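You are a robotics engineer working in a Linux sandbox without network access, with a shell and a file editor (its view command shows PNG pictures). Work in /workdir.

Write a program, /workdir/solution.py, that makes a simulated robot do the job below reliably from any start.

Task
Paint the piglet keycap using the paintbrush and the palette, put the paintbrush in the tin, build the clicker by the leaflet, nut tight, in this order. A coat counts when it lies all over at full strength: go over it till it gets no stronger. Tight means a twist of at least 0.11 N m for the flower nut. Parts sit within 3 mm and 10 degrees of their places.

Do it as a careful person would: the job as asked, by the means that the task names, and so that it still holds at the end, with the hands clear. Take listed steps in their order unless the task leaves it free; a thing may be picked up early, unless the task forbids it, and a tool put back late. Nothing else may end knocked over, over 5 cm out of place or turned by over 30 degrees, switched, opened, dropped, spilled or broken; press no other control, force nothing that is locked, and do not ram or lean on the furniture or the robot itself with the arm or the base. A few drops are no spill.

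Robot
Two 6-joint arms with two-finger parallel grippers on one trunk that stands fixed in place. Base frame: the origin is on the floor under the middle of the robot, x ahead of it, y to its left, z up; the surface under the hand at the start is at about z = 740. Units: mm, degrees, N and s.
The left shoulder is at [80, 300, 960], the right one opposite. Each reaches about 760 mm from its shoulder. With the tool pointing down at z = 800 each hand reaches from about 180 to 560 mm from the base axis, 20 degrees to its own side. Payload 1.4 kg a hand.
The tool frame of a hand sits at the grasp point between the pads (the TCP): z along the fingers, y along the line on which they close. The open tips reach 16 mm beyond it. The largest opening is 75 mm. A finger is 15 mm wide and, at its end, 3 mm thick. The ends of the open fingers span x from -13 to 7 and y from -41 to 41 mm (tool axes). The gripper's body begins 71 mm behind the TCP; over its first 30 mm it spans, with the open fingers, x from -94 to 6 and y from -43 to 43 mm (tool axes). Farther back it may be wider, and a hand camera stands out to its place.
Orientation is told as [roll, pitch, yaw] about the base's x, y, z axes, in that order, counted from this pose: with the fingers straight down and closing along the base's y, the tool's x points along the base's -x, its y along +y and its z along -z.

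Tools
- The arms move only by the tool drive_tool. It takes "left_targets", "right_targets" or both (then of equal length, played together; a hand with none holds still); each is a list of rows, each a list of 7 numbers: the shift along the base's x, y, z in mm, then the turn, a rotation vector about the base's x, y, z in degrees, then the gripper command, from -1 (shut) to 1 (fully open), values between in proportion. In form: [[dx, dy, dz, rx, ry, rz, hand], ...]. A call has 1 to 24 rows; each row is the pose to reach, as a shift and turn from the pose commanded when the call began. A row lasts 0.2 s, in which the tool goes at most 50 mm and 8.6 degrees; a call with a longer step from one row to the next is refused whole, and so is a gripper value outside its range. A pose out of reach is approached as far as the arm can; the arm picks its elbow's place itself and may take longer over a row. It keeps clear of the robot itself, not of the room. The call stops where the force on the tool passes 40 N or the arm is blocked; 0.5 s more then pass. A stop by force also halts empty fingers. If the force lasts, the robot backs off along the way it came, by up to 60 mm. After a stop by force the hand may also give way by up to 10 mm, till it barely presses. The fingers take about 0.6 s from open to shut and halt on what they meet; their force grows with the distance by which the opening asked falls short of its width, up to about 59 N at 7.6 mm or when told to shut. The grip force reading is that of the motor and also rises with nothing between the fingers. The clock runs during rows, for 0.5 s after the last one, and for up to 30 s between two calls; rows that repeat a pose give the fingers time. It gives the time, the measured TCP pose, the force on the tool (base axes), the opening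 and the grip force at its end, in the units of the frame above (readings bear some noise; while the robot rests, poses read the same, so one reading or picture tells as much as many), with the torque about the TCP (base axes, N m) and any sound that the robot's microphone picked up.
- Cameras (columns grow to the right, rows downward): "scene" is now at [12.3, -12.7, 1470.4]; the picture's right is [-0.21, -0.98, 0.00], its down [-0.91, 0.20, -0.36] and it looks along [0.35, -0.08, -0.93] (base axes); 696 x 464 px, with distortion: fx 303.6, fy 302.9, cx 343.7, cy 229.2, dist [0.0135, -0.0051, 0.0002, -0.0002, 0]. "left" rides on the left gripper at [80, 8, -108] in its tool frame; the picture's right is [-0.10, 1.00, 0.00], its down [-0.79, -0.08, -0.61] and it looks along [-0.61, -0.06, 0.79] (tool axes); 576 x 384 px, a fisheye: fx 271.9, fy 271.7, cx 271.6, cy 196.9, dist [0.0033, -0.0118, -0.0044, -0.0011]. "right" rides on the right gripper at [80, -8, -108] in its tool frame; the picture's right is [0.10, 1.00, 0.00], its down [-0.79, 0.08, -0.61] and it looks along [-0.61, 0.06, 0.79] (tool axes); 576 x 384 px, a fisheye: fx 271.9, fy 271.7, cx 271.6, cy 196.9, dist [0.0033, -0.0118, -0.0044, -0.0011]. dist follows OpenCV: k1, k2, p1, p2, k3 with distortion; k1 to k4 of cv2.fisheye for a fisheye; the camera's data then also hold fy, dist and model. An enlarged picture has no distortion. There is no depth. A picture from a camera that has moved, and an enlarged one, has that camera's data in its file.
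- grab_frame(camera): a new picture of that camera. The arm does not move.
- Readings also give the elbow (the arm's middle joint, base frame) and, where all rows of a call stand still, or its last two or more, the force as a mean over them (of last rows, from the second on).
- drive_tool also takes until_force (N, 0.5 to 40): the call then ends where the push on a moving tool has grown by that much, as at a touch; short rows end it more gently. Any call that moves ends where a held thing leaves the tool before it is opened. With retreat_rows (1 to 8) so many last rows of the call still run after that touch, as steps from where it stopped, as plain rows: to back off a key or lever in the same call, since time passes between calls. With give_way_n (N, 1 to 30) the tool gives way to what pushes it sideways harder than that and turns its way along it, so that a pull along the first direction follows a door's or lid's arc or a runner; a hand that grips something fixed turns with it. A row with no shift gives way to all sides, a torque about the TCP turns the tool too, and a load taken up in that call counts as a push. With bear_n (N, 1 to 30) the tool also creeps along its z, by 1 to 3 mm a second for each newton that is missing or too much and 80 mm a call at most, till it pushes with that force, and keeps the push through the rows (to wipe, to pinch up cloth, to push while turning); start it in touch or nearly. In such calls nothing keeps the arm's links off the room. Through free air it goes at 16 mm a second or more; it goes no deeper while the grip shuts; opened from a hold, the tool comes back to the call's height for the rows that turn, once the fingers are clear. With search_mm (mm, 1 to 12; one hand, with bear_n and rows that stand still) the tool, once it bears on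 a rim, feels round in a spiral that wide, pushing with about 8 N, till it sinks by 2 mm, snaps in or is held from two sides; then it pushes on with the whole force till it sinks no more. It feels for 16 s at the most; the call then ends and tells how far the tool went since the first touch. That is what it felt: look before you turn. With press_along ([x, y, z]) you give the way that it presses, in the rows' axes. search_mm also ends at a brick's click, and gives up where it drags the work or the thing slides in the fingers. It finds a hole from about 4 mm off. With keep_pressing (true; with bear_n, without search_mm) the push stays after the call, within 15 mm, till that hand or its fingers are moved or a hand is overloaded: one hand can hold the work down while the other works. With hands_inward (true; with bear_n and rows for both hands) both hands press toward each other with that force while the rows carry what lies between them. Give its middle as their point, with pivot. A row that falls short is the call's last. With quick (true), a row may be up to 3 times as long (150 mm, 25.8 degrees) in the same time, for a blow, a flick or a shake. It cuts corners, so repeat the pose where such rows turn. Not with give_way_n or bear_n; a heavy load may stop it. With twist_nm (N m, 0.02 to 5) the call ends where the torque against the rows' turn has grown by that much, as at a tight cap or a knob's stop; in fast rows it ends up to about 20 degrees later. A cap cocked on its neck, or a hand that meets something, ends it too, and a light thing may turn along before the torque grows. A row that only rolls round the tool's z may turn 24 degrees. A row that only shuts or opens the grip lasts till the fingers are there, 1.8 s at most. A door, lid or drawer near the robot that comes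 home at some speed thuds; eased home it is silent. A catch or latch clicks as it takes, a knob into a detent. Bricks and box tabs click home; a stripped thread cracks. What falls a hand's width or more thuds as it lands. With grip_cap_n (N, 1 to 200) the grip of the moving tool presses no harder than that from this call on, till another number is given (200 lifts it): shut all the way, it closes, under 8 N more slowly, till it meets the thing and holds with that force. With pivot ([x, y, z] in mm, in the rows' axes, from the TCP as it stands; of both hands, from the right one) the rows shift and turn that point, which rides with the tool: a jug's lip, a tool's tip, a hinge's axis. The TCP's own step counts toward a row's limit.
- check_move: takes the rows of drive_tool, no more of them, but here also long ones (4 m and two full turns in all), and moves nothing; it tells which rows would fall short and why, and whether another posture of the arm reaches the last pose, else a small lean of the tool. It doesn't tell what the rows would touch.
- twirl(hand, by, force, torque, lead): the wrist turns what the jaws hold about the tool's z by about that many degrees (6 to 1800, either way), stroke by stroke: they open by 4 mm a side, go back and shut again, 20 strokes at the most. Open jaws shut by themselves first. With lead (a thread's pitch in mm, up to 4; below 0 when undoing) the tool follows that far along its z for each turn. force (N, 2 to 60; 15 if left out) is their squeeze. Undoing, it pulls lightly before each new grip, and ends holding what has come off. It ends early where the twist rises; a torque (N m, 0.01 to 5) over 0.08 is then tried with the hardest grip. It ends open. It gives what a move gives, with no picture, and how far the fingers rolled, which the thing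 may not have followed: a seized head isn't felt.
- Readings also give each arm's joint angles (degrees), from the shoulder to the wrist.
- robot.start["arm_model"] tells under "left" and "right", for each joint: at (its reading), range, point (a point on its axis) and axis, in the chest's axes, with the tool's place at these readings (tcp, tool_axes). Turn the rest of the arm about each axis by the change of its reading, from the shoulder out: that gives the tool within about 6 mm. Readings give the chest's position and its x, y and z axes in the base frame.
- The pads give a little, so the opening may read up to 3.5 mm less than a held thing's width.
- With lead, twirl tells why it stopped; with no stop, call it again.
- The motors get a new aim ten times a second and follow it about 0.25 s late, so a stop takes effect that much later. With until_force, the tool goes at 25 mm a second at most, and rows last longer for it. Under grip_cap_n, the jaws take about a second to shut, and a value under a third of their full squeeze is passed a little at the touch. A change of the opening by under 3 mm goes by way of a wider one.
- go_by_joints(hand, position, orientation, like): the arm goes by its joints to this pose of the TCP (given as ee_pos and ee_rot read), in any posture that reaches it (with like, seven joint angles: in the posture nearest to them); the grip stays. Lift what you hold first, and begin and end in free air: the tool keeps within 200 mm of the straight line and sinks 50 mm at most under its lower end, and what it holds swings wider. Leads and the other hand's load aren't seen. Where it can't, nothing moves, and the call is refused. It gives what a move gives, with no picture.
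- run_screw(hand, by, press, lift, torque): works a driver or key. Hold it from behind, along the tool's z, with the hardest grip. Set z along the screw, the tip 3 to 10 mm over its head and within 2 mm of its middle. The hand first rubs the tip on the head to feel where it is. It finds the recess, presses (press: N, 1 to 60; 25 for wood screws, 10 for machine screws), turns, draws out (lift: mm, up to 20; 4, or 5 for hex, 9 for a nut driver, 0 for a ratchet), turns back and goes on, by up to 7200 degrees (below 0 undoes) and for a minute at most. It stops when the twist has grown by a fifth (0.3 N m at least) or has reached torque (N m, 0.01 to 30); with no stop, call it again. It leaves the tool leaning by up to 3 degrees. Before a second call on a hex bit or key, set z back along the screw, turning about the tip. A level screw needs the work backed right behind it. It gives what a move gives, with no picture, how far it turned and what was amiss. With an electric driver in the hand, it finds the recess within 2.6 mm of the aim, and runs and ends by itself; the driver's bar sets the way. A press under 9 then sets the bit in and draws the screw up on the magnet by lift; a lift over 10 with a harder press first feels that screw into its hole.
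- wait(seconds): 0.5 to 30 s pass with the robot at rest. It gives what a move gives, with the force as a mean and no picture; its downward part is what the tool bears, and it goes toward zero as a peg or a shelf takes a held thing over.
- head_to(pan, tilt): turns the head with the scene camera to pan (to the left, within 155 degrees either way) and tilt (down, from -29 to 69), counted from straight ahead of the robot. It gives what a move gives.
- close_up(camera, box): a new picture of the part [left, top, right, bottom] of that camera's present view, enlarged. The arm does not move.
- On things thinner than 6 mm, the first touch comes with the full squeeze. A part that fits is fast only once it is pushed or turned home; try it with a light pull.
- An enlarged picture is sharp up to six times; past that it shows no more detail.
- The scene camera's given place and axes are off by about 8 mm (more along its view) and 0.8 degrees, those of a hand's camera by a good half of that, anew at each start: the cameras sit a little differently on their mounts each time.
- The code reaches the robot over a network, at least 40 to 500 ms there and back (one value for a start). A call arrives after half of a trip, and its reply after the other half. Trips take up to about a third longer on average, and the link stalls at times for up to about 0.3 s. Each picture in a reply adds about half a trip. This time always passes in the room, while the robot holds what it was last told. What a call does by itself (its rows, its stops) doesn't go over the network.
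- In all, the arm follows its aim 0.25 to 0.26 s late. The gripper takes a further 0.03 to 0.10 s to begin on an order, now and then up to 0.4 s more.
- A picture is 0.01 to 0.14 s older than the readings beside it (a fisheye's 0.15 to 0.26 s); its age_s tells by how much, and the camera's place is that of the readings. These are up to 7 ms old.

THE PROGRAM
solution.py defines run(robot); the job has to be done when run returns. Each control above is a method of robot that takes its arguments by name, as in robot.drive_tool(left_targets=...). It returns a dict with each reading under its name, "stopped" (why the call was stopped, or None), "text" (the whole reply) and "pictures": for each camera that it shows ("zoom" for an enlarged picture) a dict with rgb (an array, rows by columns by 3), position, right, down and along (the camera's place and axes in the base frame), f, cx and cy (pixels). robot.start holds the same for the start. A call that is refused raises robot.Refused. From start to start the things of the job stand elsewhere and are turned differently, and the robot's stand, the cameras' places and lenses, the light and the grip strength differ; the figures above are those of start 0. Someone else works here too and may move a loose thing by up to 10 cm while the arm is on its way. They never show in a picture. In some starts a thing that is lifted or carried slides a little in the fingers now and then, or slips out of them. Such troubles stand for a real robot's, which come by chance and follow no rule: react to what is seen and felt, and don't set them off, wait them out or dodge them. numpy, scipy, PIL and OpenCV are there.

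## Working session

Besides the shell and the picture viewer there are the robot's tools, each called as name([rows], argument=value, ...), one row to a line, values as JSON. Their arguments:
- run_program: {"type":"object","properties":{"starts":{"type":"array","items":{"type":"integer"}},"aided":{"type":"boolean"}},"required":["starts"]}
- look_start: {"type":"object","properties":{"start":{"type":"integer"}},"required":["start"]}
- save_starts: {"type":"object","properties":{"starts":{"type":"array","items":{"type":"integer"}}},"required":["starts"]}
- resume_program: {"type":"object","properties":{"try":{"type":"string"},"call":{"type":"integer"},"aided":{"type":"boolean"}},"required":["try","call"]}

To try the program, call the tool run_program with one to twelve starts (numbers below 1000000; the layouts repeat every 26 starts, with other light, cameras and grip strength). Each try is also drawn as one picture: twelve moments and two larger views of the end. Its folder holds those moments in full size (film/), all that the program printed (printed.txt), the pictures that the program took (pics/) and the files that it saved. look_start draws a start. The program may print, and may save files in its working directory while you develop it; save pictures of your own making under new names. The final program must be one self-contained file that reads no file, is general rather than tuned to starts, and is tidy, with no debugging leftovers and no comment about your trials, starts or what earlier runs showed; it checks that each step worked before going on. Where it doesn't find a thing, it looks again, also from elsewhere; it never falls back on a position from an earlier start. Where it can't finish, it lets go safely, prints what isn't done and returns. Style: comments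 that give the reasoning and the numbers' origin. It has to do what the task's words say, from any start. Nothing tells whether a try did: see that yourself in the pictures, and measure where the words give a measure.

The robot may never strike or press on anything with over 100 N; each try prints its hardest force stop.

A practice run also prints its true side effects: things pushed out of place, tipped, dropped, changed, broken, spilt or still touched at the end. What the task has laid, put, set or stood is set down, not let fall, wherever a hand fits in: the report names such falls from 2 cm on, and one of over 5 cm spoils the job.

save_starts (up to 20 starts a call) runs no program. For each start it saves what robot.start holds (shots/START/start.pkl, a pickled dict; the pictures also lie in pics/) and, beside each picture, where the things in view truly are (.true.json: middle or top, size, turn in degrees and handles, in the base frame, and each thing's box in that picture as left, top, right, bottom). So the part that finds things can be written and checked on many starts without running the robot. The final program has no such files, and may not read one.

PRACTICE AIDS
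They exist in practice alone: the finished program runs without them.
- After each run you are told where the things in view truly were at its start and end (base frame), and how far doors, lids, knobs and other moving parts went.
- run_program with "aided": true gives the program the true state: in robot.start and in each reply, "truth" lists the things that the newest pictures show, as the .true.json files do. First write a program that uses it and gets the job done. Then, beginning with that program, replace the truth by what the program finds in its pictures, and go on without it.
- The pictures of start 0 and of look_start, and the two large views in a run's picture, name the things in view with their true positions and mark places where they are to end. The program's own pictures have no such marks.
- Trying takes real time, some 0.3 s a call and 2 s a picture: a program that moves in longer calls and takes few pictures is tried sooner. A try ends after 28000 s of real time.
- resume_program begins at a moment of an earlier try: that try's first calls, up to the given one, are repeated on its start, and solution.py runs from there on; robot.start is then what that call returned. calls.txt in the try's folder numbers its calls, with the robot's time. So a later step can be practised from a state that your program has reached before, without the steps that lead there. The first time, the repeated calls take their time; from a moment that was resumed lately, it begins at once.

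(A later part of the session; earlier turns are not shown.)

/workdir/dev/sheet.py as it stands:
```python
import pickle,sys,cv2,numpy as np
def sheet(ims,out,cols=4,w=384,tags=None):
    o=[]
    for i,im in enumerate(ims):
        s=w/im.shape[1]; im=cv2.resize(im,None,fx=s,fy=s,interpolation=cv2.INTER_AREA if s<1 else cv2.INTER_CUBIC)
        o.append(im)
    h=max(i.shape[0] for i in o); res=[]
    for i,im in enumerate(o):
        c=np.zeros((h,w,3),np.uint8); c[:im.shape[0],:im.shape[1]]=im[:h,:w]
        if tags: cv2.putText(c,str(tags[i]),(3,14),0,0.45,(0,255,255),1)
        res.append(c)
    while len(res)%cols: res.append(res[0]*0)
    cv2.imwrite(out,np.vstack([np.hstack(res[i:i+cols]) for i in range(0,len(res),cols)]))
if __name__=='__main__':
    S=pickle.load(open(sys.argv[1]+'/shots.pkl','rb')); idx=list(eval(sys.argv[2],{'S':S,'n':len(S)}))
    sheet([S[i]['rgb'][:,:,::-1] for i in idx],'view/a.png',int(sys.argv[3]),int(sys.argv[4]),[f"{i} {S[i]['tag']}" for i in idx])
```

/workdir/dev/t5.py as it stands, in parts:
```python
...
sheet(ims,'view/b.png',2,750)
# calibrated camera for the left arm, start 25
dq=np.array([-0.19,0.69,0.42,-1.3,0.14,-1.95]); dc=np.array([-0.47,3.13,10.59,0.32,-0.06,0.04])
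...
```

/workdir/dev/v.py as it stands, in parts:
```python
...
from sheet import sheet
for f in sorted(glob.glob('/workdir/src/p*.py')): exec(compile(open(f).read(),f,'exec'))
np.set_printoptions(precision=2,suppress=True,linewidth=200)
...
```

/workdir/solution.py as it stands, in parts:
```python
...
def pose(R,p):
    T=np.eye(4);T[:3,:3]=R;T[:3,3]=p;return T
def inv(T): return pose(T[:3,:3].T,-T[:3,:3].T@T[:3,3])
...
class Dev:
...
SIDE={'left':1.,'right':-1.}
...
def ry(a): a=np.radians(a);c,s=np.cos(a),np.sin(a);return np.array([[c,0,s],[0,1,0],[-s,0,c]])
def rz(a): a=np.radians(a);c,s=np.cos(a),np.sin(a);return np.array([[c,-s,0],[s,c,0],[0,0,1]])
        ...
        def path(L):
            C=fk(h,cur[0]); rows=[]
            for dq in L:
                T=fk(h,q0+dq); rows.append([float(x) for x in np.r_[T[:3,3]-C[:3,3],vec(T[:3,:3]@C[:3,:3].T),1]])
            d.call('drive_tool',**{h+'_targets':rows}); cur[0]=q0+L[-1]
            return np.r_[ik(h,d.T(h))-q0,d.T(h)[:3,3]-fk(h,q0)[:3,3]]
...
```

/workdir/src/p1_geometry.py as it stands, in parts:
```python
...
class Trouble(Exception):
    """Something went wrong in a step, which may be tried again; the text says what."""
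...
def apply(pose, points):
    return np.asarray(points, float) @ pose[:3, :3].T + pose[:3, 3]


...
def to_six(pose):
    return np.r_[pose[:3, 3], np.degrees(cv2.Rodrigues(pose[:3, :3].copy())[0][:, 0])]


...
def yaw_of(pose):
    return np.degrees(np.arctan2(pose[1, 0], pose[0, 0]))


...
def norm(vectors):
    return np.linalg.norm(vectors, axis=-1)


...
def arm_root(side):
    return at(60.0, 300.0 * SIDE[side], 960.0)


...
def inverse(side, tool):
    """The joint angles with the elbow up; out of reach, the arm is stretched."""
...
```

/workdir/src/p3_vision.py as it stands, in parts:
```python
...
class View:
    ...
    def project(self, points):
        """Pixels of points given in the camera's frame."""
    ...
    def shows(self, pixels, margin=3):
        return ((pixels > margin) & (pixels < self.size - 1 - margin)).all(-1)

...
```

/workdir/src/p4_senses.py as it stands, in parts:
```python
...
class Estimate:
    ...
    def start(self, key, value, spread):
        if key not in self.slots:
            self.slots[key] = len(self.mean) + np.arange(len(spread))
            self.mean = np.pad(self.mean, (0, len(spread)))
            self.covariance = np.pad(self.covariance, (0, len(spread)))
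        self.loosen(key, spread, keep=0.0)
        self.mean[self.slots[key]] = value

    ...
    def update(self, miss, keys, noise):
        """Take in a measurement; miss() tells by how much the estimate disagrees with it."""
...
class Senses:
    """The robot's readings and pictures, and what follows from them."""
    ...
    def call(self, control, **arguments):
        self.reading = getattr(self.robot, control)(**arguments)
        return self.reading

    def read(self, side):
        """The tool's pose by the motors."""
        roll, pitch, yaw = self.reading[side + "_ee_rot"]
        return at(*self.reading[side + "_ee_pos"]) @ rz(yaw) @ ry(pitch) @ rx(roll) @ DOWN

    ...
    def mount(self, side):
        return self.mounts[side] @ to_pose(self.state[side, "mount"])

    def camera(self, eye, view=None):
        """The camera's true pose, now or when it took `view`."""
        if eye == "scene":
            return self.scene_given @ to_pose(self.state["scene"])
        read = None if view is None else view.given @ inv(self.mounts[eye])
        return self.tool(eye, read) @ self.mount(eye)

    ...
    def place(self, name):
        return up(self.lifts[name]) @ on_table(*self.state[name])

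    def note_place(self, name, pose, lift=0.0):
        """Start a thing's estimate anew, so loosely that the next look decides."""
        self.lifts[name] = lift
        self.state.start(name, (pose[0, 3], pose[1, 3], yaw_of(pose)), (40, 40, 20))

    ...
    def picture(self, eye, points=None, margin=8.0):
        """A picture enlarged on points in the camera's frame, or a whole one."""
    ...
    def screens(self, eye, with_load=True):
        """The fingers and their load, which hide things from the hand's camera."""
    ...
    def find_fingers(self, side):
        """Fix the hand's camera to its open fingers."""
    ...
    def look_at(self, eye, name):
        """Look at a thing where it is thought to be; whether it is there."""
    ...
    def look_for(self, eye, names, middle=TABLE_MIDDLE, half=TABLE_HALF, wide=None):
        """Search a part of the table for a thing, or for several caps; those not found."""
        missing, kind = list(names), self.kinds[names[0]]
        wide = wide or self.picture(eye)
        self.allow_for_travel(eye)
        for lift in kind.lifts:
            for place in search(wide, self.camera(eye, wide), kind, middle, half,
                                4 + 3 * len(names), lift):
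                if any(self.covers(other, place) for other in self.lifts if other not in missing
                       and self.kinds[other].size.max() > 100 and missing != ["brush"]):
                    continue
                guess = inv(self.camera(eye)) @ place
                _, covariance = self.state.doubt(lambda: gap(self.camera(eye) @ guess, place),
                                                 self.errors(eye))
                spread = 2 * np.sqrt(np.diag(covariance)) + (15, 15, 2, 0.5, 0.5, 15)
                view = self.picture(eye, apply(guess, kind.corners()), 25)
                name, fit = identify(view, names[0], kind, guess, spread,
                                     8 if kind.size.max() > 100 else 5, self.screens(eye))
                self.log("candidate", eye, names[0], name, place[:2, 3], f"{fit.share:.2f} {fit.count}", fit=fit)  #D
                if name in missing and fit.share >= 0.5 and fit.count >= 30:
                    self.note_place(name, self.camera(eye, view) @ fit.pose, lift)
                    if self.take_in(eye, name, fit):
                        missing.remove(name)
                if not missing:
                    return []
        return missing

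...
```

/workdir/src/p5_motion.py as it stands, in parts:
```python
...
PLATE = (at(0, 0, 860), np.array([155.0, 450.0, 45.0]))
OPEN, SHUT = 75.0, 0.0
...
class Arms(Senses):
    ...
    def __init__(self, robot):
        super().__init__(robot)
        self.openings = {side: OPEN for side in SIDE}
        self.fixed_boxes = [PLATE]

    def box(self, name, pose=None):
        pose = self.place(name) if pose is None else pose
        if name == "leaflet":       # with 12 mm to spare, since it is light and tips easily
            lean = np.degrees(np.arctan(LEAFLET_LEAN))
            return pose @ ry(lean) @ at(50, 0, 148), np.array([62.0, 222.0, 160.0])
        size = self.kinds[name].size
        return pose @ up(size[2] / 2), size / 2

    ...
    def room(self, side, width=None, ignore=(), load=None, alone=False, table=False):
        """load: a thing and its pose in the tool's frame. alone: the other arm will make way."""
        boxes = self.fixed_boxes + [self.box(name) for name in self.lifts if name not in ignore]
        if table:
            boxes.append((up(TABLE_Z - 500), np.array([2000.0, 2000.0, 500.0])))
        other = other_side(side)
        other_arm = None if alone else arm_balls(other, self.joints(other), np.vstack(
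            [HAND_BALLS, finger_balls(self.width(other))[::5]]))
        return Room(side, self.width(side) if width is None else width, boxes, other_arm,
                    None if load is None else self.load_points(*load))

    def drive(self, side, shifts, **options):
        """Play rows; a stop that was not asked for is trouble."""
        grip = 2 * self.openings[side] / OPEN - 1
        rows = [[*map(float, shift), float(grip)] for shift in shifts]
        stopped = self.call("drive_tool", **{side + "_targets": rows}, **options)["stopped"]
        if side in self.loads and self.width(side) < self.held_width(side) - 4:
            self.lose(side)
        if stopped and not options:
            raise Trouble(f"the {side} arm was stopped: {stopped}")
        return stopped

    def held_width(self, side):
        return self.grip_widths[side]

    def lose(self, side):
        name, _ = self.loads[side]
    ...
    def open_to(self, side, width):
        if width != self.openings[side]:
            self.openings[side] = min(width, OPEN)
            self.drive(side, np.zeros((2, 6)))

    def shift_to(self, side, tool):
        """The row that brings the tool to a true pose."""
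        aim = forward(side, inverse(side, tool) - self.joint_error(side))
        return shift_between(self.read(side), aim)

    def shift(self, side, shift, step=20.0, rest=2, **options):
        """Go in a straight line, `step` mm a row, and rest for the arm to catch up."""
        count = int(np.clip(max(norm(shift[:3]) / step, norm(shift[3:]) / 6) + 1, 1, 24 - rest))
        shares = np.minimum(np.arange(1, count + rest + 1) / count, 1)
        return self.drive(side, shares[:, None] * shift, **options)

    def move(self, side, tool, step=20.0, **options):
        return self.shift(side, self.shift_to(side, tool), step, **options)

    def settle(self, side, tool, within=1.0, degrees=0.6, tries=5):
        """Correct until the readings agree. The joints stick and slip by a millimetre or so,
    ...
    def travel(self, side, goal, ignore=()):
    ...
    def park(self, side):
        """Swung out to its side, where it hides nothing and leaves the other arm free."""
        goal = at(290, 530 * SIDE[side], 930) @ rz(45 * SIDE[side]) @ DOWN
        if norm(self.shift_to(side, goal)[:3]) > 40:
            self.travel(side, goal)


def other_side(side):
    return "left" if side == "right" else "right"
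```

View /workdir/start0/pics/000_scene.png

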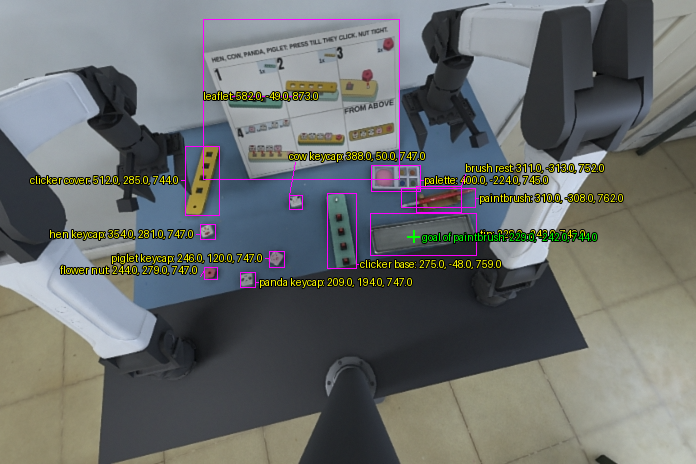

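```bash
cd /workdir && cat > dev/shim.py <<'EOF'

# ---- dev shim ----
import os, pickle, time, traceback, base64
np.set_printoptions(precision=2, suppress=True, linewidth=220)
_TN={'base':'clicker base','cover':'clicker cover','nut':'flower nut','brush':'paintbrush','tin':'tin','palette':'palette',**{a:a+' keycap' for a in CAPS}}
class _G: out=None; n=0; calls=0; truth={}; clock=0; sights=[]
def _w(*a):
    if _G.out is None: _G.out=open('log.txt','w'); os.makedirs('dbg',exist_ok=True)
    print(f'[{_G.calls} {_G.clock:.0f}]',*[(f'{x:.2f}' if isinstance(x,float) else x) for x in a],file=_G.out,flush=True)
def _draw(fit):
    v=fit.view; im=np.ascontiguousarray(np.clip(v.rgb,0,255).astype(np.uint8)[:,:,::-1])
    if hasattr(fit,'debug'):
        P,E,m=fit.debug
        for u,r in zip(v.project(apply(fit.pose,P)),m):
            cv2.circle(im,(int(u[0]*16),int(u[1]*16)),16,(0,255,0) if abs(r)<1.2 else (255,0,255),-1,cv2.LINE_AA,4)
    return im
def _log(self,*a,fit=None,sight=None,view=None,image=None):
    tag=''
    if fit is not None or view is not None or image is not None:
        _w.__call__ if _G.out else _w('start')
        _G.n+=1; tag=f'#{_G.n}'
        im=_draw(fit) if fit is not None else np.clip(view.rgb if view is not None else image,0,255).astype(np.uint8)[:,:,::-1]
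        cv2.imwrite(f'dbg/{_G.n:03d}_'+'_'.join(str(x).replace(' ','') for x in a[:3] if isinstance(x,(str,int)))[:30]+'.jpg',im,[1,93])
        v=fit.view if fit is not None else view
        if v is not None: _G.sights.append(dict(n=_G.n,a=a[:3],view={k:x for k,x in v.__dict__.items() if k!='rgb'},rgb=np.clip(v.rgb,0,255).astype(np.uint8),pose=None if fit is None else fit.pose,cov=None if fit is None else fit.covariance,
            cams={e:self.camera(e) for e in ('left','right','scene')},loads=dict(self.loads),widths={s:self.width(s) for s in SIDE},mounts={s:self.mount(s) for s in SIDE},places={n:self.place(n) for n in self.lifts},truth=dict(_G.truth)))
    _w(*a,tag)
Senses.log=_log
class _Robot:
    def __init__(s,robot): s._r=robot; s.start=robot.start; s.Refused=robot.Refused; s._note(robot.start)
    def _note(s,r):
        for t in r.get('truth',[]) or []:
            if 'centre' in t: _G.truth[t['name']]=t
        if 'clock' in r: _G.clock=r['clock']
    def __getattr__(s,name):
        def f(**k):
            r=getattr(s._r,name)(**k); _G.calls+=1; s._note(r)
            if name not in('grab_frame','close_up'):
                hs=[h for h in SIDE if h+'_targets' in k or k.get('hand')==h]
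                opts={a:b for a,b in k.items() if not a.endswith('_targets')}
                for h in hs:
                    rows=k.get(h+'_targets',[[0]])
                    _w('   >',name[:5],h[0],len(rows),np.round(rows[-1],1).tolist(),opts or '','=>',r[h+'_ee_pos'],r[h+'_ee_rot'],'F',r[h+'_force'],'T',r[h+'_ft_torque'],'w',r[h+'_grip_width'],r[h+'_finger_force'],r['stopped'] or '')
                extra=[l for l in r['text'].split('\n') if l and not l.startswith(('clock','left_','right_','chest','head pan'))]
                if extra and (opts or name!='drive_tool' or r['stopped'] or 'sound' in r['text'] or 'hear' in r['text']): _w('   text:',' | '.join(extra)[:600])
            return r
        return f
def _truth(job,*names):
    for n in names or job.lifts:
        t=_G.truth.get(_TN.get(n,n))
        if t: _w('  truth',n,t['centre'],t.get('yaw'),t.get('tilt'),t.get('foot_top_z'),'| est',job.state[n] if n in job.lifts else '')
def _keep(job,tag):
    d={k:v for k,v in job.__dict__.items() if k not in('robot','reading')}
    def plain(x):
        if isinstance(x,(Estimate,View,Kind,Shape)): return ('@',type(x).__name__,{k:plain(v) for k,v in x.__dict__.items() if k!='rgb'})
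        if isinstance(x,dict): return {k:plain(v) for k,v in x.items()}
        return x
    d['kinds']={k:v for k,v in d['kinds'].items() if KINDS.get(k) is not v}
    pickle.dump(plain(d),open(f'keep_{tag}.pkl','wb')); _w('KEEP',tag,'call',_G.calls)
def _restore(cls,robot,blob):
    def rich(x):
        if isinstance(x,tuple) and len(x)==3 and isinstance(x[0],str) and x[0]=='@':
            o=object.__new__(globals()[x[1]]); o.__dict__.update({k:rich(v) for k,v in x[2].items()}); return o
        if isinstance(x,dict): return {k:rich(v) for k,v in x.items()}
        return x
    job=object.__new__(cls); job.__dict__.update(rich(pickle.loads(base64.b64decode(blob)))); job.kinds={**KINDS,**job.kinds}
    job.robot=robot; job.reading=robot.start
    if 'left_ee_pos' not in job.reading: job.call('wait',seconds=0.5)
    return job
_real_run=globals().get('run')
def run(robot):
    r=_Robot(robot); t=time.time()
    try:
        (globals().get('experiment') or _real_run)(r)
    except Exception:
        _w(traceback.format_exc()); print(traceback.format_exc()[-600:])
    finally:
        _w('END real',time.time()-t)
        if KEEP_SIGHTS: pickle.dump(_G.sights,open('sights.pkl','wb'))
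KEEP_SIGHTS=True
EOF
cat > dev/build.py <<'EOF'
"""python3 dev/build.py [experiment.py [keep.pkl]] | final | dev"""
import sys,glob,re,base64
src=''.join(open(f).read() for f in sorted(glob.glob('/workdir/src/p*.py')))
try: src=src.replace('HEADER\n',open('/workdir/src/header.txt').read())
except FileNotFoundError: pass
a=sys.argv[1:]
if a and a[0]=='final':
    src=''.join(l for l in src.splitlines(True) if not l.rstrip().endswith('#D'))
else:
    src+=open('/workdir/dev/shim.py').read()
    if a and a[0]=='dev': src+='KEEP_SIGHTS=False\n'
    elif a and a[0]!='full': src+=open(a[0]).read()
    if len(a)>1: src+='\nBLOB=%r\n'%base64.b64encode(open(a[1],'rb').read()).decode()
compile(src,'solution.py','exec')
open('/workdir/solution.py','w').write(src); print(len(src.splitlines()),'lines')
EOF
cat > dev/d.py <<'EOF'
"""python3 dev/d.py RUN 'n,n,n-m' cols width : sheet of dbg pictures"""
import sys,glob,cv2,os
sys.path.insert(0,'/workdir/dev')
from sheet import sheet
run=glob.glob('/workdir/runs/'+sys.argv[1]+'*')[0]; fs=[]
for p in sys.argv[2].split(','):
    if p[0].isdigit():
        a,*b=p.split('-')
        for n in range(int(a),int(b[0] if b else a)+1): fs+=glob.glob(f'{run}/dbg/{n:03d}_*')
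    else: fs+=sorted(glob.glob(f'{run}/dbg/*{p}*'))
sheet([cv2.imread(f) for f in fs],'/workdir/view/a.png',int(sys.argv[3]),int(sys.argv[4]),[os.path.basename(f)[:-4] for f in fs])
EOF
python3 - <<'EOF'
import re
p='/workdir/src/p4_senses.py'; s=open(p).read()
s=s.replace("""                    self.note_place(name, self.camera(eye, view) @ fit.pose, lift)
                    if self.take_in""","""                    if self.lifts.get(name) != lift:
                        self.note_place(name, self.camera(eye, view) @ fit.pose, lift)
                    if self.take_in""")
open(p,'w').write(s)
p='/workdir/src/p5_motion.py'; s=open(p).read()
s=s.replace("""        self.fixed_boxes = [PLATE]
""","""        self.fixtures = {"plate": PLATE}
        self.grip_widths = {}       # hand: the opening when it took its load
        self.lost = set()           # things to be searched for before they are used
""")
s=s.replace("""        boxes = self.fixed_boxes + [self.box(name) for name in self.lifts if name not in ignore]
""","""        boxes = {**self.fixtures, **{name: self.box(name) for name in self.lifts}}
        boxes = [box for name, box in boxes.items() if name not in ignore]
""")
s=s.replace("self.held_width(side) - 4","self.grip_widths[side] - 4").replace("""    def held_width(self, side):
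        return self.grip_widths[side]

""","")
open(p,'w').write(s)
EOF
cat > src/p6_handling.py <<'EOF'


# ---------------------------------------------------------------------------------------------
# Finding, picking up and setting down
# ---------------------------------------------------------------------------------------------

def grasp_pose(x, height, yaw, lean, tip):
    """The tool in a thing's frame, its axis through (x, 0, height) and the lowest corner of its
    13 mm wide fingertips at the height `tip`."""
    slant = np.radians(lean)
    beyond = (height - tip - 6.5 * abs(np.sin(slant))) / np.cos(slant)
    return at(x, 0, height) @ rz(yaw) @ ry(lean) @ DOWN @ at(-0.6, 0, beyond - FINGER[0][0])


# For each thing: the opening on the way in, the opening that the grip then reads, and the grasps
# with their drawbacks in mm of ease. Caps are taken across the base, clear of their neighbours.
GRIPS = {
    "cover": (62, 44, [(abs(lean) / 3 + abs(x) / 10, grasp_pose(x, 4.5, yaw, lean, 1.0))
                       for x in (17, -21, 55) for yaw in (0, 180)
                       for lean in (0, -15, 15, -30, 30)]),
    "nut": (46, 25.5, [(abs(lean), grasp_pose(0, 9, yaw, lean, 3.0))
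                       for yaw in range(0, 360, 18) for lean in (0,)]),
    "brush": (28, 8.5, [(0, grasp_pose(12, BRUSH_RADIUS, 180, 28, -6.5))]),
    **{animal: (47, 29, [(abs(lean) / 3, grasp_pose(0, 7, yaw, lean, 2.0))
                         for yaw in (0, 180) for lean in (0, -15, 15)]) for animal in CAPS},
}


class Hands(Arms):

    def survey(self):
        """Swing the arms out of the picture and find everything from the head."""
        rows = {side + "_targets": [[*map(float, share * self.shift_to(side, parked(side))), 0.85]
                                    for share in np.minimum(np.arange(1, 13) / 10, 1)]
                for side in SIDE}
        self.openings = {side: 1.85 * OPEN / 2 for side in SIDE}
        self.call("drive_tool", **rows)
        self.call("head_to", pan=0, tilt=62)
        wide = self.picture("scene")
        self.scene_given = wide.given
        for names in (["base"], ["cover"], ["leaflet"], ["tin"], ["palette"], ["brush"], ["nut"],
                      CAPS):
            self.lost.update(self.look_for("scene", names, wide=wide))
        if self.lifts.get("brush"):
            self.fixtures["rest"] = self.place("brush") @ at(-5, 0, -5), np.array([55, 20, 13.0])

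    def vantages(self, side, point, height=110.0):
        """Free poses, best first, from which the hand's camera sees a point past the fingers."""
        room, found = self.room(side, alone=True, table=True), []
        heading = inverse(side, at(*point) @ DOWN)[0]
        for yaw, lean in itertools.product((0, -35, 35, -70, 70), (0, -15, -30)):
            tool = at(*point) @ rz(heading + yaw) @ ry(lean) @ DOWN @ up(-height)
            ease = room.ease(tool)
            if ease > 5:
                found.append((min(ease, 30) + lean / 2 - abs(yaw) / 20, tool))
        return [tool for _, tool in sorted(found, key=lambda entry: -entry[0])]

    def find_near(self, eye, name, half=140):
        return (self.look_at(eye, name)
                or not self.look_for(eye, [name], self.state[name][:2], (half, half)))

    def calibrate(self, side):
        """Learn the arm's errors from the large things: they show the table's plane and link the
        hand's camera to the head's."""
        self.find_fingers(side)
        names = [name for name in ("base", "cover", "palette") if name in self.lifts]
        names.sort(key=lambda name: norm(self.state[name][:2] - arm_root(side)[:2, 3]))
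        for name in names[:2]:
            poses = self.vantages(side, self.place(name)[:3, 3], 130)
            if poses:
                other = max(poses, key=lambda tool: norm(gap(poses[0], tool)[3:]))
                for tool in (poses[0], other):
                    self.travel(side, tool)
                    if self.look_for(side, [name], self.state[name][:2], (170, 170)):
                        self.lost.add(name)
                    for near in names:
                        if near != name and self.in_view(side, near):
                            self.look_at(side, near)
        self.log("calibrated", side, self.state[side, "offsets"], self.state[side, "mount"], self.state["scene"])  #D

    def in_view(self, eye, name):
        corners = apply(inv(self.camera(eye)) @ self.place(name), self.kinds[name].corners())
        return self.lenses[eye].shows(self.lenses[eye].project(corners)).mean() > 0.7

    def pick(self, side, name, grasp):
        opening, width, _ = GRIPS[name]
        self.park(other_side(side))
        self.open_to(side, opening)
        planned = self.place(name)
        self.travel(side, up(50) @ planned @ grasp)
        for height in (50, self.kinds[name].size[2] + 6):
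            self.settle(side, up(height) @ self.place(name) @ grasp, 2.5, 1.0)
            if not self.find_near(side, name):
                self.lost.add(name)
                raise Trouble(f"the {name} is not where it was")
            if norm(gap(planned, self.place(name))) > 15:
                raise Trouble(f"the {name} has been moved")
        self.settle(side, up(height) @ self.place(name) @ grasp, 1.5, 0.8)
        self.move(side, self.place(name) @ grasp, 5.0)
        self.settle(side, self.place(name) @ grasp, 1.2, 0.8, 3)
        self.log("at grasp", side, name, gap(self.place(name) @ grasp, self.tool(side)))  #D
        self.open_to(side, SHUT)
        if abs(self.width(side) - width + 0.7) > 3:
            self.open_to(side, opening)
            self.shift(side, np.r_[0, 0, 50, 0, 0, 0])
            raise Trouble(f"the {side} hand did not get hold of the {name}")
        # The fingers have drawn the thing to their middle and turned it parallel to them.
        hold = inv(self.tool(side)) @ self.place(name)
        hold[1, 3], hold[:3, :3] = 0, inv(grasp)[:3, :3]
        self.loads[side] = name, inv(self.mount(side)) @ hold
        self.grip_widths[side] = self.width(side)
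        del self.lifts[name]
        self.look_in_hand(side)  #D
        self.shift(side, np.r_[0, 0, 18, 0, 0, 0], 8.0)
        self.look_in_hand(side)

    def look_in_hand(self, side):
        """Measure how the load sits in the fingers."""
        name, guess = self.loads[side]
        kind = self.kinds[name]
        view = self.picture(side, apply(guess, kind.corners()), 10)
        fit = Fit(view, kind.shape, guess, (2, 2, 2, 3, 3, 3), 3, self.screens(side, False))
        self.log("in hand", side, name, f"{fit.share:.2f} {fit.count}", gap(guess, fit.pose), np.sqrt(np.diag(fit.covariance)), to_six(inv(DOWN) @ self.mount(side) @ fit.pose), fit=fit)  #D
        if fit.share >= 0.5:
            self.loads[side] = name, fit.pose
        return fit.share >= 0.5

    def carrying(self, side, pose):
        """The tool's pose that puts its load at `pose`."""
        return pose @ inv(self.hold(side))

    def load_pose(self, side):
        return self.tool(side) @ self.hold(side)

    def let_go(self, side, opening, lift=0.0):
        name, _ = self.loads[side]
        self.note_place(name, self.load_pose(side), lift, (1.5, 1.5, 3))
        del self.loads[side]
        self.open_to(side, opening)

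    def put_down(self, side, pose):
        name, _ = self.loads[side]
        self.travel(side, self.carrying(side, up(15) @ pose))
        self.settle(side, self.carrying(side, up(15) @ pose), 3, 1)
        self.move(side, self.carrying(side, pose), 5.0)
        self.settle(side, self.carrying(side, pose), 1.5, 1, 2)
        self.let_go(side, GRIPS[name][0])
        self.shift(side, np.r_[0, 0, 35, 0, 0, 0], 12.0)
        self.look_at(side, name)

    def best_grasp(self, name, start, goal, sides=tuple(SIDE), ignore=()):
        """The ease, the hand and the grasp that take a thing from `start` to `goal` best."""
        opening, _, grasps = GRIPS[name]
        best = (-np.inf, None, None)
        for side in sides:
            room = self.room(side, opening, (name, *ignore), alone=True)
            for drawback, grasp in grasps:
                ease = room.ease(*(up(z) @ pose @ grasp for pose in (start, goal) for z in (0, 45)))
                score = min(ease, 15) - drawback if ease > 0 else ease - 100
                if score > best[0]:
                    best = score, side, grasp
        return best
EOF
python3 - <<'EOF'
p='/workdir/src/p4_senses.py'; s=open(p).read()
s=s.replace('''    def note_place(self, name, pose, lift=0.0):
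        """Start a thing's estimate anew, so loosely that the next look decides."""
        self.lifts[name] = lift
        self.state.start(name, (pose[0, 3], pose[1, 3], yaw_of(pose)), (40, 40, 20))''','''    def note_place(self, name, pose, lift=0.0, spread=(40, 40, 20)):
        """Start a thing's estimate anew, as a rule so loosely that the next look decides."""
        self.lifts[name] = lift
        self.state.start(name, (pose[0, 3], pose[1, 3], yaw_of(pose)), spread)''')
open(p,'w').write(s)
p='/workdir/src/p5_motion.py'; s=open(p).read()
s=s.replace('''        """Swung out to its side, where it hides nothing and leaves the other arm free."""
        goal = at(290, 530 * SIDE[side], 930) @ rz(45 * SIDE[side]) @ DOWN
        if norm(self.shift_to(side, goal)[:3]) > 40:
            self.travel(side, goal)
''','''        if norm(self.shift_to(side, parked(side))[:3]) > 60:
            self.travel(side, parked(side))


def parked(side):
    """Swung out to its side, where the arm hides nothing and leaves the other one free."""
    return at(290, 530 * SIDE[side], 930) @ rz(45 * SIDE[side]) @ DOWN
''')
open(p,'w').write(s)
EOF
cat > dev/x1.py <<'EOF'
def experiment(robot):
    job=Hands(robot); job.survey(); _truth(job); _w('lost',job.lost)
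    for side in SIDE:
        job.calibrate(side); job.park(side); _truth(job)
    _keep(job,'cal')
    for name in ('piglet','nut','cover'):
        goal=job.place(name)
        score,side,grasp=job.best_grasp(name,job.place(name),goal); _w('grasp',name,score,side)
        job.pick(side,name,grasp); _truth(job,name)
        job.put_down(side,goal); _truth(job,name)
EOF
python3 dev/build.py dev/x1.py
```

```text
1369 lines
```

run_program(starts=[25], aided=true)

```text
start 25: the program ran to its end; ended at 76 s after 66 calls; force stops 0; side effects: none; picture: runs/013_start25/film.png
truly, at the start (base frame, mm): paintbrush middle [385.0, -336.0, 762.0], turned 28.0 degrees; piglet keycap middle [383.0, 106.0, 747.0], turned -23.0 degrees; palette middle [410.0, -93.0, 745.0], turned -26.0 degrees; tin top [267.0, -255.0, 744.0], turned -94.0 degrees; clicker base middle [306.0, 28.0, 759.0], turned -169.0 degrees; clicker cover middle [473.0, 226.0, 744.0], turned -80.0 degrees; flower nut middle [343.0, 368.0, 747.0], turned -42.0 degrees; hen keycap middle [350.0, 240.0, 747.0], turned 10.0 degrees; cow keycap middle [361.0, 183.0, 747.0], turned -88.0 degrees; panda keycap middle [299.0, 140.0, 747.0], turned 128.0 degrees; brush rest middle [387.0, -340.0, 752.0], turned -62.0 degrees; tin middle [267.0, -255.0, 749.0], turned -94.0 degrees; first switch stem middle [383.0, 42.0, 774.0], slid to -0.0 (shut 0.0, open 3.0); second switch stem middle [345.0, 35.0, 774.0], slid to -0.0 (shut 0.0, open 3.0); third switch stem middle [308.0, 28.0, 774.0], slid to -0.0 (shut 0.0, open 3.0); fourth switch stem middle [271.0, 21.0, 774.0], slid to -0.0 (shut 0.0, open 3.0)
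truly, at the end (base frame, mm): paintbrush middle [385.0, -336.0, 762.0], turned 28.0 degrees; piglet keycap middle [439.0, 104.0, 747.0], turned -26.0 degrees; palette middle [410.0, -93.0, 745.0], turned -26.0 degrees; tin top [267.0, -255.0, 744.0], turned -94.0 degrees; clicker base middle [306.0, 28.0, 759.0], turned -169.0 degrees; clicker cover middle [473.0, 226.0, 744.0], turned -80.0 degrees; flower nut middle [343.0, 368.0, 747.0], turned -42.0 degrees; hen keycap middle [350.0, 240.0, 747.0], turned 10.0 degrees; cow keycap middle [361.0, 183.0, 747.0], turned -88.0 degrees; panda keycap middle [299.0, 140.0, 747.0], turned 128.0 degrees; first switch stem middle [383.0, 42.0, 774.0], slid to -0.0 (shut 0.0, open 3.0); second switch stem middle [345.0, 35.0, 774.0], slid to -0.0 (shut 0.0, open 3.0); third switch stem middle [308.0, 28.0, 774.0], slid to -0.0 (shut 0.0, open 3.0); fourth switch stem middle [271.0, 21.0, 774.0], slid to -0.0 (shut 0.0, open 3.0); leaflet middle [635.0, -25.0, 873.0], turned -90.0 degrees; tin middle [267.0, -255.0, 749.0], turned -94.0 degrees
truly, parts that move: first switch stem slides from 0 (shut) to 3 (open) mm: -0 at the start, -0 to -0 on the way, -0 at the end; second switch stem slides from 0 (shut) to 3 (open) mm: -0 at the start, -0 to -0 on the way, -0 at the end; third switch stem slides from 0 (shut) to 3 (open) mm: -0 at the start, -0 to -0 on the way, -0 at the end; fourth switch stem slides from 0 (shut) to 3 (open) mm: -0 at the start, -0 to -0 on the way, -0 at the end
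Traceback (most recent call last):
  File "solution.py", line 1353, in run
    (globals().get('experiment') or _real_run)(r)
    ~~~~~~~~~~~~~~~~~~~~~~~~~~~~~~~~~~~~~~~~~~^^^
  File "solution.py", line 1368, in experiment
    job.pick(side,name,grasp); _truth(job,name)
    ~~~~~~~~^^^^^^^^^^^^^^^^^
  File "solution.py", line 1214, in pick
    raise Trouble(f"the {name} has been moved")
<run_path>.Trouble: the piglet has been moved
```

```bash
cd /workdir && cut -c1-230 runs/013*/log.txt | head -120
```

```text
[1 3]    > drive l 12 [-107.0, 230.5, 47.0, 0.4, -0.1, 45.2, 0.8]  => [289.4, 529.2, 930.3] [0.1, -0.3, 44.8] F [-0.4, -1.7, -0.4] T [0.02, 0.0, 0.01] w 68.90 0.10 
[1 3]    > drive r 12 [-108.2, -230.1, 47.8, 0.2, -0.2, -45.3, 0.8]  => [288.9, -530.1, 930.4] [-0.2, -0.1, -44.9] F [-1.1, 1.5, -1.4] T [0.0, 0.04, -0.01] w 69.10 0.10 
[4 4] candidate scene base base [311.  37.] 0.85 431 #1
[4 4] see scene base share 0.85 seen 0.96 chi 1 [-0.    0.07 -4.3   0.89  0.04  0.  ] [0.67 0.15 1.46 0.32 0.39 0.12] #2
[5 4] candidate scene cover cover [476. 226.] 0.93 308 #3
[5 4] see scene cover share 0.93 seen 1.00 chi 3 [-0.    0.02  1.34 -0.84 -0.11  0.  ] [0.27 0.81 1.24 0.38 0.43 0.29] #4
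[6 4] candidate scene leaflet leaflet [542. -23.] 0.95 87 #5
[6 4] see scene leaflet share 0.95 seen 1.00 chi 1 [ 0.01 -0.   -0.38 -0.31 -0.84  0.  ] [0.62 0.36 0.87 0.59 0.85 0.43] #6
[7 4] candidate scene tin tin [ 272. -257.] 0.93 149 #7
[7 4] see scene tin share 0.93 seen 1.00 chi 10 [-0.    0.02  1.91 -0.52 -0.06  0.  ] [0.4  0.53 1.23 0.31 0.34 0.16] #8
[8 4] candidate scene palette palette [413. -95.] 0.77 144 #9
[8 4] see scene palette share 0.77 seen 1.00 chi 10 [ 0.   -0.01  2.74  0.18  0.03  0.  ] [0.48 0.16 0.91 0.37 0.25 0.13] #10
[9 4] candidate scene brush brush [ 392. -338.] 0.91 176 #11
[9 4] see scene brush share 0.91 seen 1.00 chi 0 [ 0.   -0.   -0.44 -0.   -0.14  0.  ] [ 1.64  0.57  2.48 10.03  0.35  0.13] #12
[10 4] candidate scene nut nut [344. 364.] 0.92 96 #13
[10 4] see scene nut share 0.92 seen 1.00 chi 3 [-0.01 -0.   -2.92 -0.05  0.23 -0.  ] [1.09 0.36 1.7  0.53 0.59 0.72] #14
[11 4] candidate scene hen cow [362. 180.] 0.75 151 #15
[11 4] see scene cow share 0.75 seen 1.00 chi 8 [-0.02 -0.01  4.97  0.1  -0.25 -0.  ] [0.42 0.93 1.87 0.53 0.49 0.4 ] #16
[12 4] candidate scene hen panda [302. 136.] 0.80 187 #17
[12 4] see scene panda share 0.80 seen 1.00 chi 11 [-0.09  0.    5.35 -0.02 -0.93  0.  ] [0.2  0.85 1.95 0.48 0.48 0.36] #18
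[13 4] candidate scene hen piglet [386. 104.] 0.85 165 #19
[13 4] see scene piglet share 0.85 seen 1.00 chi 2 [-0.   -0.01  2.57  0.31 -0.01 -0.  ] [0.72 0.58 1.72 0.49 0.49 0.43] #20
[14 4] candidate scene hen hen [352. 238.] 0.80 226 #21
[14 4] see scene hen share 0.80 seen 1.00 chi 10 [ 0.   -0.    6.19  0.04  0.01  0.  ] [1.02 0.49 1.96 0.47 0.53 0.41] #22
[14 4]   truth base [306.0, 28.0, 759.0] -169.00 0 [740.0, 778.0] | est [ 309.86   26.09 -168.89]
[14 4]   truth cover [473.0, 226.0, 744.0] -80.00 0 [740.0, 749.0] | est [474.3  225.28 -79.47]
[14 4]   truth tin [267.0, -255.0, 749.0] -94.00 0 [740.0, 758.0] | est [ 271.26 -257.29   86.16]
[14 4]   truth palette [410.0, -93.0, 745.0] -26.00 0 [740.0, 750.0] | est [414.15 -94.03 -25.9 ]
[14 4]   truth brush [385.0, -336.0, 762.0] 28.00 90 [757.0, 768.0] | est [ 390.02 -337.95  118.25]
[14 4]   truth nut [343.0, 368.0, 747.0] -42.00 0 [740.0, 754.0] | est [343.33 365.76  30.89]
[14 4]   truth cow [361.0, 183.0, 747.0] -88.00 0 [740.0, 754.0] | est [362.62 181.93 -87.82]
[14 4]   truth panda [299.0, 140.0, 747.0] 128.00 0 [740.0, 754.0] | est [301.33 138.14 128.17]
[14 4]   truth piglet [383.0, 106.0, 747.0] -23.00 0 [740.0, 754.0] | est [385.86 104.5  -22.91]
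[14 4]   truth hen [350.0, 240.0, 747.0] 10.00 0 [740.0, 754.0] | est [351.61 239.04  10.16]
[14 4] lost set()
[15 4] fingers left 0.89 [-0.54  0.61 13.24  0.12 -0.05 -0.09] #23
[15 4] route left 0 0 61.90 
[16 15]    > drive l 18 [20.5, -503.2, -60.4, -0.3, 0.2, -17.8, 0.8]  => [311.0, 26.6, 870.8] [-0.2, 0.3, 27.1] F [1.8, -0.6, -0.2] T [-0.02, 0.03, 0.05] w 68.90 0.10 
[18 15] candidate left base base [304.86  27.09] 0.73 325 #24
[18 15] see left base share 0.73 seen 0.84 chi 1 [-3.64  2.17 -2.    0.03  0.41 -1.77] [0.39 0.23 0.82 0.55 0.41 0.14] #25
[19 15] see left cover share 0.92 seen 0.31 chi 5 [ 0.06 -1.1   0.23 -1.01  0.13  0.27] [0.39 0.72 0.63 0.32 0.45 0.52] #26
[20 15] see left palette share 0.79 seen 1.00 chi 8 [ 0.03 -0.59  1.53 -0.07 -0.76 -0.1 ] [0.19 0.11 0.31 0.25 0.18 0.11] #27
[20 15] route left 0 0 42.40 
[21 22]    > drive l 22 [21.6, 62.0, -17.6, -26.9, -28.1, -134.4, 0.8]  => [331.6, 88.8, 850.9] [-1.5, -29.3, -110.7] F [1.1, -1.3, -1.0] T [0.02, 0.01, 0.03] w 68.90 0.00 
[23 22] candidate left base base [305.31  32.74] 0.80 339 #28
[23 22] see left base share 0.80 seen 0.80 chi 4 [-0.85  1.59 -1.97  0.97  0.65 -0.23] [0.26 0.39 0.41 0.52 0.32 0.29] #29
[24 22] see left palette share 0.65 seen 0.95 chi 9 [-1.08  0.15  0.84  0.5   0.32 -0.05] [0.32 0.45 0.39 0.18 0.19 0.21] #30
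[24 22] route left 0 0 40.11 
[25 27]    > drive l 17 [105.4, 141.5, 16.3, 15.2, 8.1, 103.4, 0.8]  => [436.2, 229.5, 868.8] [-0.3, -14.9, -7.7] F [-1.6, -0.8, 0.5] T [-0.03, 0.0, -0.03] w 68.90 0.00 
[27 27] candidate left cover cover [477.11 227.82] 0.78 258 #31
[27 27] see left cover share 0.78 seen 1.00 chi 7 [ 1.98 -4.75  2.01 -0.57 -0.07 -0.17] [0.19 0.31 0.51 0.63 0.35 0.25] #32
[28 27] see left palette share 0.81 seen 0.96 chi 3 [ 0.18  0.8   1.62 -0.21  0.07 -0.15] [0.38 0.53 0.45 0.19 0.19 0.19] #33
[28 27] route left 0 0 71.50 
[29 31]    > drive l 12 [24.3, 58.5, -17.2, -11.6, -10.7, -69.1, 0.8]  => [461.6, 288.4, 851.8] [-1.7, -29.7, -76.0] F [0.4, -0.6, 0.4] T [0.03, 0.01, 0.0] w 68.90 0.10 
[31 31] candidate left cover cover [473.41 225.87] 0.84 280 #34
[31 31] see left cover share 0.84 seen 1.00 chi 1 [ 0.15 -0.15  1.06  0.06  0.17 -0.02] [0.23 0.13 0.34 0.64 0.19 0.11] #35
[32 31] not there left base 0.50 151 [0.84 0.83 0.91 0.15 0.23 0.35] #36
[33 31] see left palette share 0.84 seen 0.54 chi 7 [-0.86  3.12  1.7  -0.11 -0.03 -0.12] [0.56 1.1  0.47 0.17 0.18 0.25] #37
[33 31] calibrated left [ 0.47 -0.51  0.87 -0.75  0.02 -2.27] [-0.33  0.55 13.03  0.11 -0.18  0.13] [-6.53  1.3  -0.13 -0.14  0.78 -0.34] 
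[33 31] route left 0 0 73.39 
[34 36]    > drive l 20 [-167.9, 239.0, 78.4, 11.3, 35.0, 119.8, 0.8]  => [294.9, 525.8, 925.9] [-0.4, 0.9, 46.5] F [-0.3, -0.7, -0.9] T [0.01, -0.05, -0.06] w 68.90 0.10 
[34 36]   truth base [306.0, 28.0, 759.0] -169.00 0 [740.0, 778.0] | est [ 307.78   31.85 -168.96]
[34 36]   truth cover [473.0, 226.0, 744.0] -80.00 0 [740.0, 749.0] | est [472.49 230.82 -79.45]
[34 36]   truth leaflet [635.0, -25.0, 873.0] -90.00 0 [740.0, 1005.0] | est [541.82 -20.47   0.55]
[34 36]   truth tin [267.0, -255.0, 749.0] -94.00 0 [740.0, 758.0] | est [ 269.07 -251.48   86.12]
[34 36]   truth palette [410.0, -93.0, 745.0] -26.00 0 [740.0, 750.0] | est [412.45 -88.91 -25.96]
[34 36]   truth brush [385.0, -336.0, 762.0] 28.00 90 [757.0, 768.0] | est [ 387.78 -332.24  118.22]
[34 36]   truth nut [343.0, 368.0, 747.0] -42.00 0 [740.0, 754.0] | est [341.53 371.48  30.85]
[34 36]   truth cow [361.0, 183.0, 747.0] -88.00 0 [740.0, 754.0] | est [360.71 187.65 -87.85]
[34 36]   truth panda [299.0, 140.0, 747.0] 128.00 0 [740.0, 754.0] | est [299.4  143.9  128.13]
[34 36]   truth piglet [383.0, 106.0, 747.0] -23.00 0 [740.0, 754.0] | est [383.91 110.21 -22.95]
[34 36]   truth hen [350.0, 240.0, 747.0] 10.00 0 [740.0, 754.0] | est [349.73 244.77  10.12]
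[35 36] fingers right 0.87 [-1.6   0.2  -6.43 -0.02  0.04  0.08] #38
[35 36] route right 0 0 83.82 
[36 41]    > drive r 16 [93.2, 425.9, -65.0, -2.2, -15.7, 72.5, 0.8]  => [384.0, -104.8, 867.8] [0.4, -14.9, 27.8] F [-1.3, 0.2, 0.6] T [-0.01, 0.03, 0.0] w 69.10 0.10 
[38 41] candidate right palette palette [410.45 -81.91] 0.64 120 #39
[38 41] see right palette share 0.64 seen 1.00 chi 16 [ 5.15 -5.34 -3.53  3.12 -0.48  1.07] [0.12 0.35 0.54 0.34 0.29 0.19] #40
[39 41] not there right base 0.08 38 [1.18 1.01 0.92 0.27 0.34 0.52] #41
[40 41] not there right cover 0.04 11 [0.97 1.79 1.66 0.34 0.27 0.42] #42
[40 41] route right 0 0 82.37 
[41 45]    > drive r 12 [22.8, 22.4, 6.3, -1.2, 14.8, -71.1, 0.8]  => [405.6, -80.0, 872.8] [-2.5, -1.2, -42.7] F [3.1, 0.4, 0.1] T [0.01, -0.04, 0.04] w 69.10 0.10 
[43 45] candidate right palette palette [416.49 -84.59] 0.61 114 #43
[43 45] see right palette share 0.61 seen 1.00 chi 18 [-3.23  3.16  2.48 -1.95 -0.82  0.97] [0.14 0.12 0.34 0.79 0.36 0.12] #44
[44 45] not there right cover 0.00 0 [0.95 1.51 2.34 0.26 0.38 0.49] #45
[44 45] route right 0 0 38.23 
[45 49]    > drive r 14 [-121.7, 94.0, -4.6, 1.7, -13.5, 89.2, 0.8]  => [284.2, 12.2, 865.6] [-1.6, -13.1, 46.0] F [0.5, -0.1, -1.0] T [0.09, 0.0, -0.04] w 69.10 0.10 
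[47 49] candidate right base base [304.98  38.74] 0.74 346 #46
[47 49] see right base share 0.74 seen 0.88 chi 51 [-4.69  6.18 -5.1   3.72 -0.7  -0.61] [0.31 0.3  0.55 0.57 0.34 0.19] #47
[48 49] not there right palette 0.06 11 [1.93 2.66 0.96 0.31 0.26 0.46] #48
[49 49] not there right cover 0.39 131 [3.09 2.43 1.62 0.25 0.32 0.66] #49
[49 49] route right 0 0 33.26 
[50 53]    > drive r 12 [56.1, -26.9, -6.4, 17.0, 0.9, 71.2, 0.8]  => [340.7, -14.5, 861.8] [1.1, -29.0, 117.0] F [-0.8, -0.7, 0.5] T [-0.02, -0.04, -0.05] w 69.10 0.10 
[52 53] candidate right base base [307.57  31.08] 0.65 294 #50
[52 53] see right base share 0.65 seen 0.86 chi 17 [ 7.12  2.92 -7.38  1.76 -1.66  0.8 ] [0.21 0.61 0.42 1.14 0.33 0.34] #51
[53 53] not there right cover 0.30 98 [2.52 2.3  1.88 0.26 0.45 0.71] #52
[53 53] calibrated right [-1.19 -1.78  4.22 -3.21  0.84  2.41] [-2.06 -0.8  -6.96 -0.32  0.18  0.33] [-7.65  1.42 -0.2  -0.14  0.79 -0.33] 
[53 53] route right 0 0 46.00 
[54 59]    > drive r 22 [-10.9, -486.1, 72.9, -25.0, 28.7, -145.7, 0.8]  => [329.8, -500.2, 929.9] [2.4, -0.6, -32.8] F [1.2, -1.9, -0.4] T [0.03, 0.0, 0.03] w 69.10 0.10 
[55 60]    > drive r 3 [-30.2, -30.2, 7.1, -1.5, 2.0, -13.5, 0.8]  => [300.0, -530.1, 938.2] [0.1, 0.0, -46.1] F [-1.5, 1.3, -0.6] T [-0.02, 0.0, 0.0] w 69.10 0.10 
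[55 60]   truth base [306.0, 28.0, 759.0] -169.00 0 [740.0, 778.0] | est [ 299.11   26.79 -168.72]
[55 60]   truth cover [473.0, 226.0, 744.0] -80.00 0 [740.0, 749.0] | est [472.35 231.85 -79.47]
[55 60]   truth leaflet [635.0, -25.0, 873.0] -90.00 0 [740.0, 1005.0] | est [541.64 -19.44   0.54]
[55 60]   truth tin [267.0, -255.0, 749.0] -94.00 0 [740.0, 758.0] | est [ 268.86 -250.41   86.11]
[55 60]   truth palette [410.0, -93.0, 745.0] -26.00 0 [740.0, 750.0] | est [412.19 -87.77 -26.06]
[55 60]   truth brush [385.0, -336.0, 762.0] 28.00 90 [757.0, 768.0] | est [ 387.55 -331.18  118.2 ]
[55 60]   truth nut [343.0, 368.0, 747.0] -42.00 0 [740.0, 754.0] | est [341.44 372.54  30.84]
[55 60]   truth cow [361.0, 183.0, 747.0] -88.00 0 [740.0, 754.0] | est [360.58 188.72 -87.86]
[55 60]   truth panda [299.0, 140.0, 747.0] 128.00 0 [740.0, 754.0] | est [299.26 144.98 128.12]
[55 60]   truth piglet [383.0, 106.0, 747.0] -23.00 0 [740.0, 754.0] | est [383.76 111.27 -22.96]
[55 60]   truth hen [350.0, 240.0, 747.0] 10.00 0 [740.0, 754.0] | est [349.61 245.83  10.11]
[55 60] KEEP cal call 55
[55 60] grasp piglet 9.95 right
[56 62]    > drive r 2 [0.0, 0.0, 0.0, 0.0, 0.0, 0.0, 0.3]  => [300.0, -530.5, 938.4] [-0.1, -0.1, -46.3] F [1.4, -1.5, -0.3] T [0.01, -0.04, 0.0] w 47.10 0.00 
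[56 62] route right 0 0 4.08 
[57 67]    > drive r 22 [186.3, 457.3, -84.5, -13.6, 9.4, 152.5, 0.3]  => [484.5, -73.0, 857.4] [-5.5, 10.6, 106.1] F [-9.0, -6.5, -1.1] T [0.05, 0.0, 0.04] w 47.10 0.10 
[58 69]    > drive r 8 [-111.0, 194.0, -35.5, -6.8, 0.1, 48.0, 0.3]  => [375.2, 121.7, 822.5] [-1.1, 15.4, 155.0] F [-1.5, -1.7, 0.3] T [0.01, 0.03, -0.03] w 47.10 0.00 
[59 70]    > drive r 3 [0.1, -0.9, -4.1, -0.5, -0.2, 0.5, 0.3]  => [374.8, 119.7, 815.7] [-0.3, 15.8, 155.8] F [-1.1, -1.3, -0.1] T [0.03, 0.02, -0.01] w 47.10 0.10 
[60 72]    > drive r 3 [0.5, 1.1, 2.7, 0.4, -0.1, -0.1, 0.3]  => [375.1, 120.5, 814.7] [-0.7, 15.8, 155.7] F [1.2, 2.6, -0.6] T [0.02, 0.07, 0.0] w 47.10 0.10 
[61 73]    > drive r 3 [0.2, 0.3, 3.7, 0.0, 0.0, -0.1, 0.3]  => [374.9, 119.2, 816.0] [-0.4, 15.8, 155.7] F [0.0, 0.5, -0.8] T [0.03, -0.01, 0.01] w 47.10 0.00 
[62 74]    > drive r 3 [0.4, 1.6, 2.4, 0.3, -0.1, -0.0, 0.3]  => [376.5, 123.0, 824.8] [-1.2, 15.8, 155.5] F [-0.2, -1.6, 0.0] T [0.04, 0.04, 0.02] w 47.10 0.00 
```

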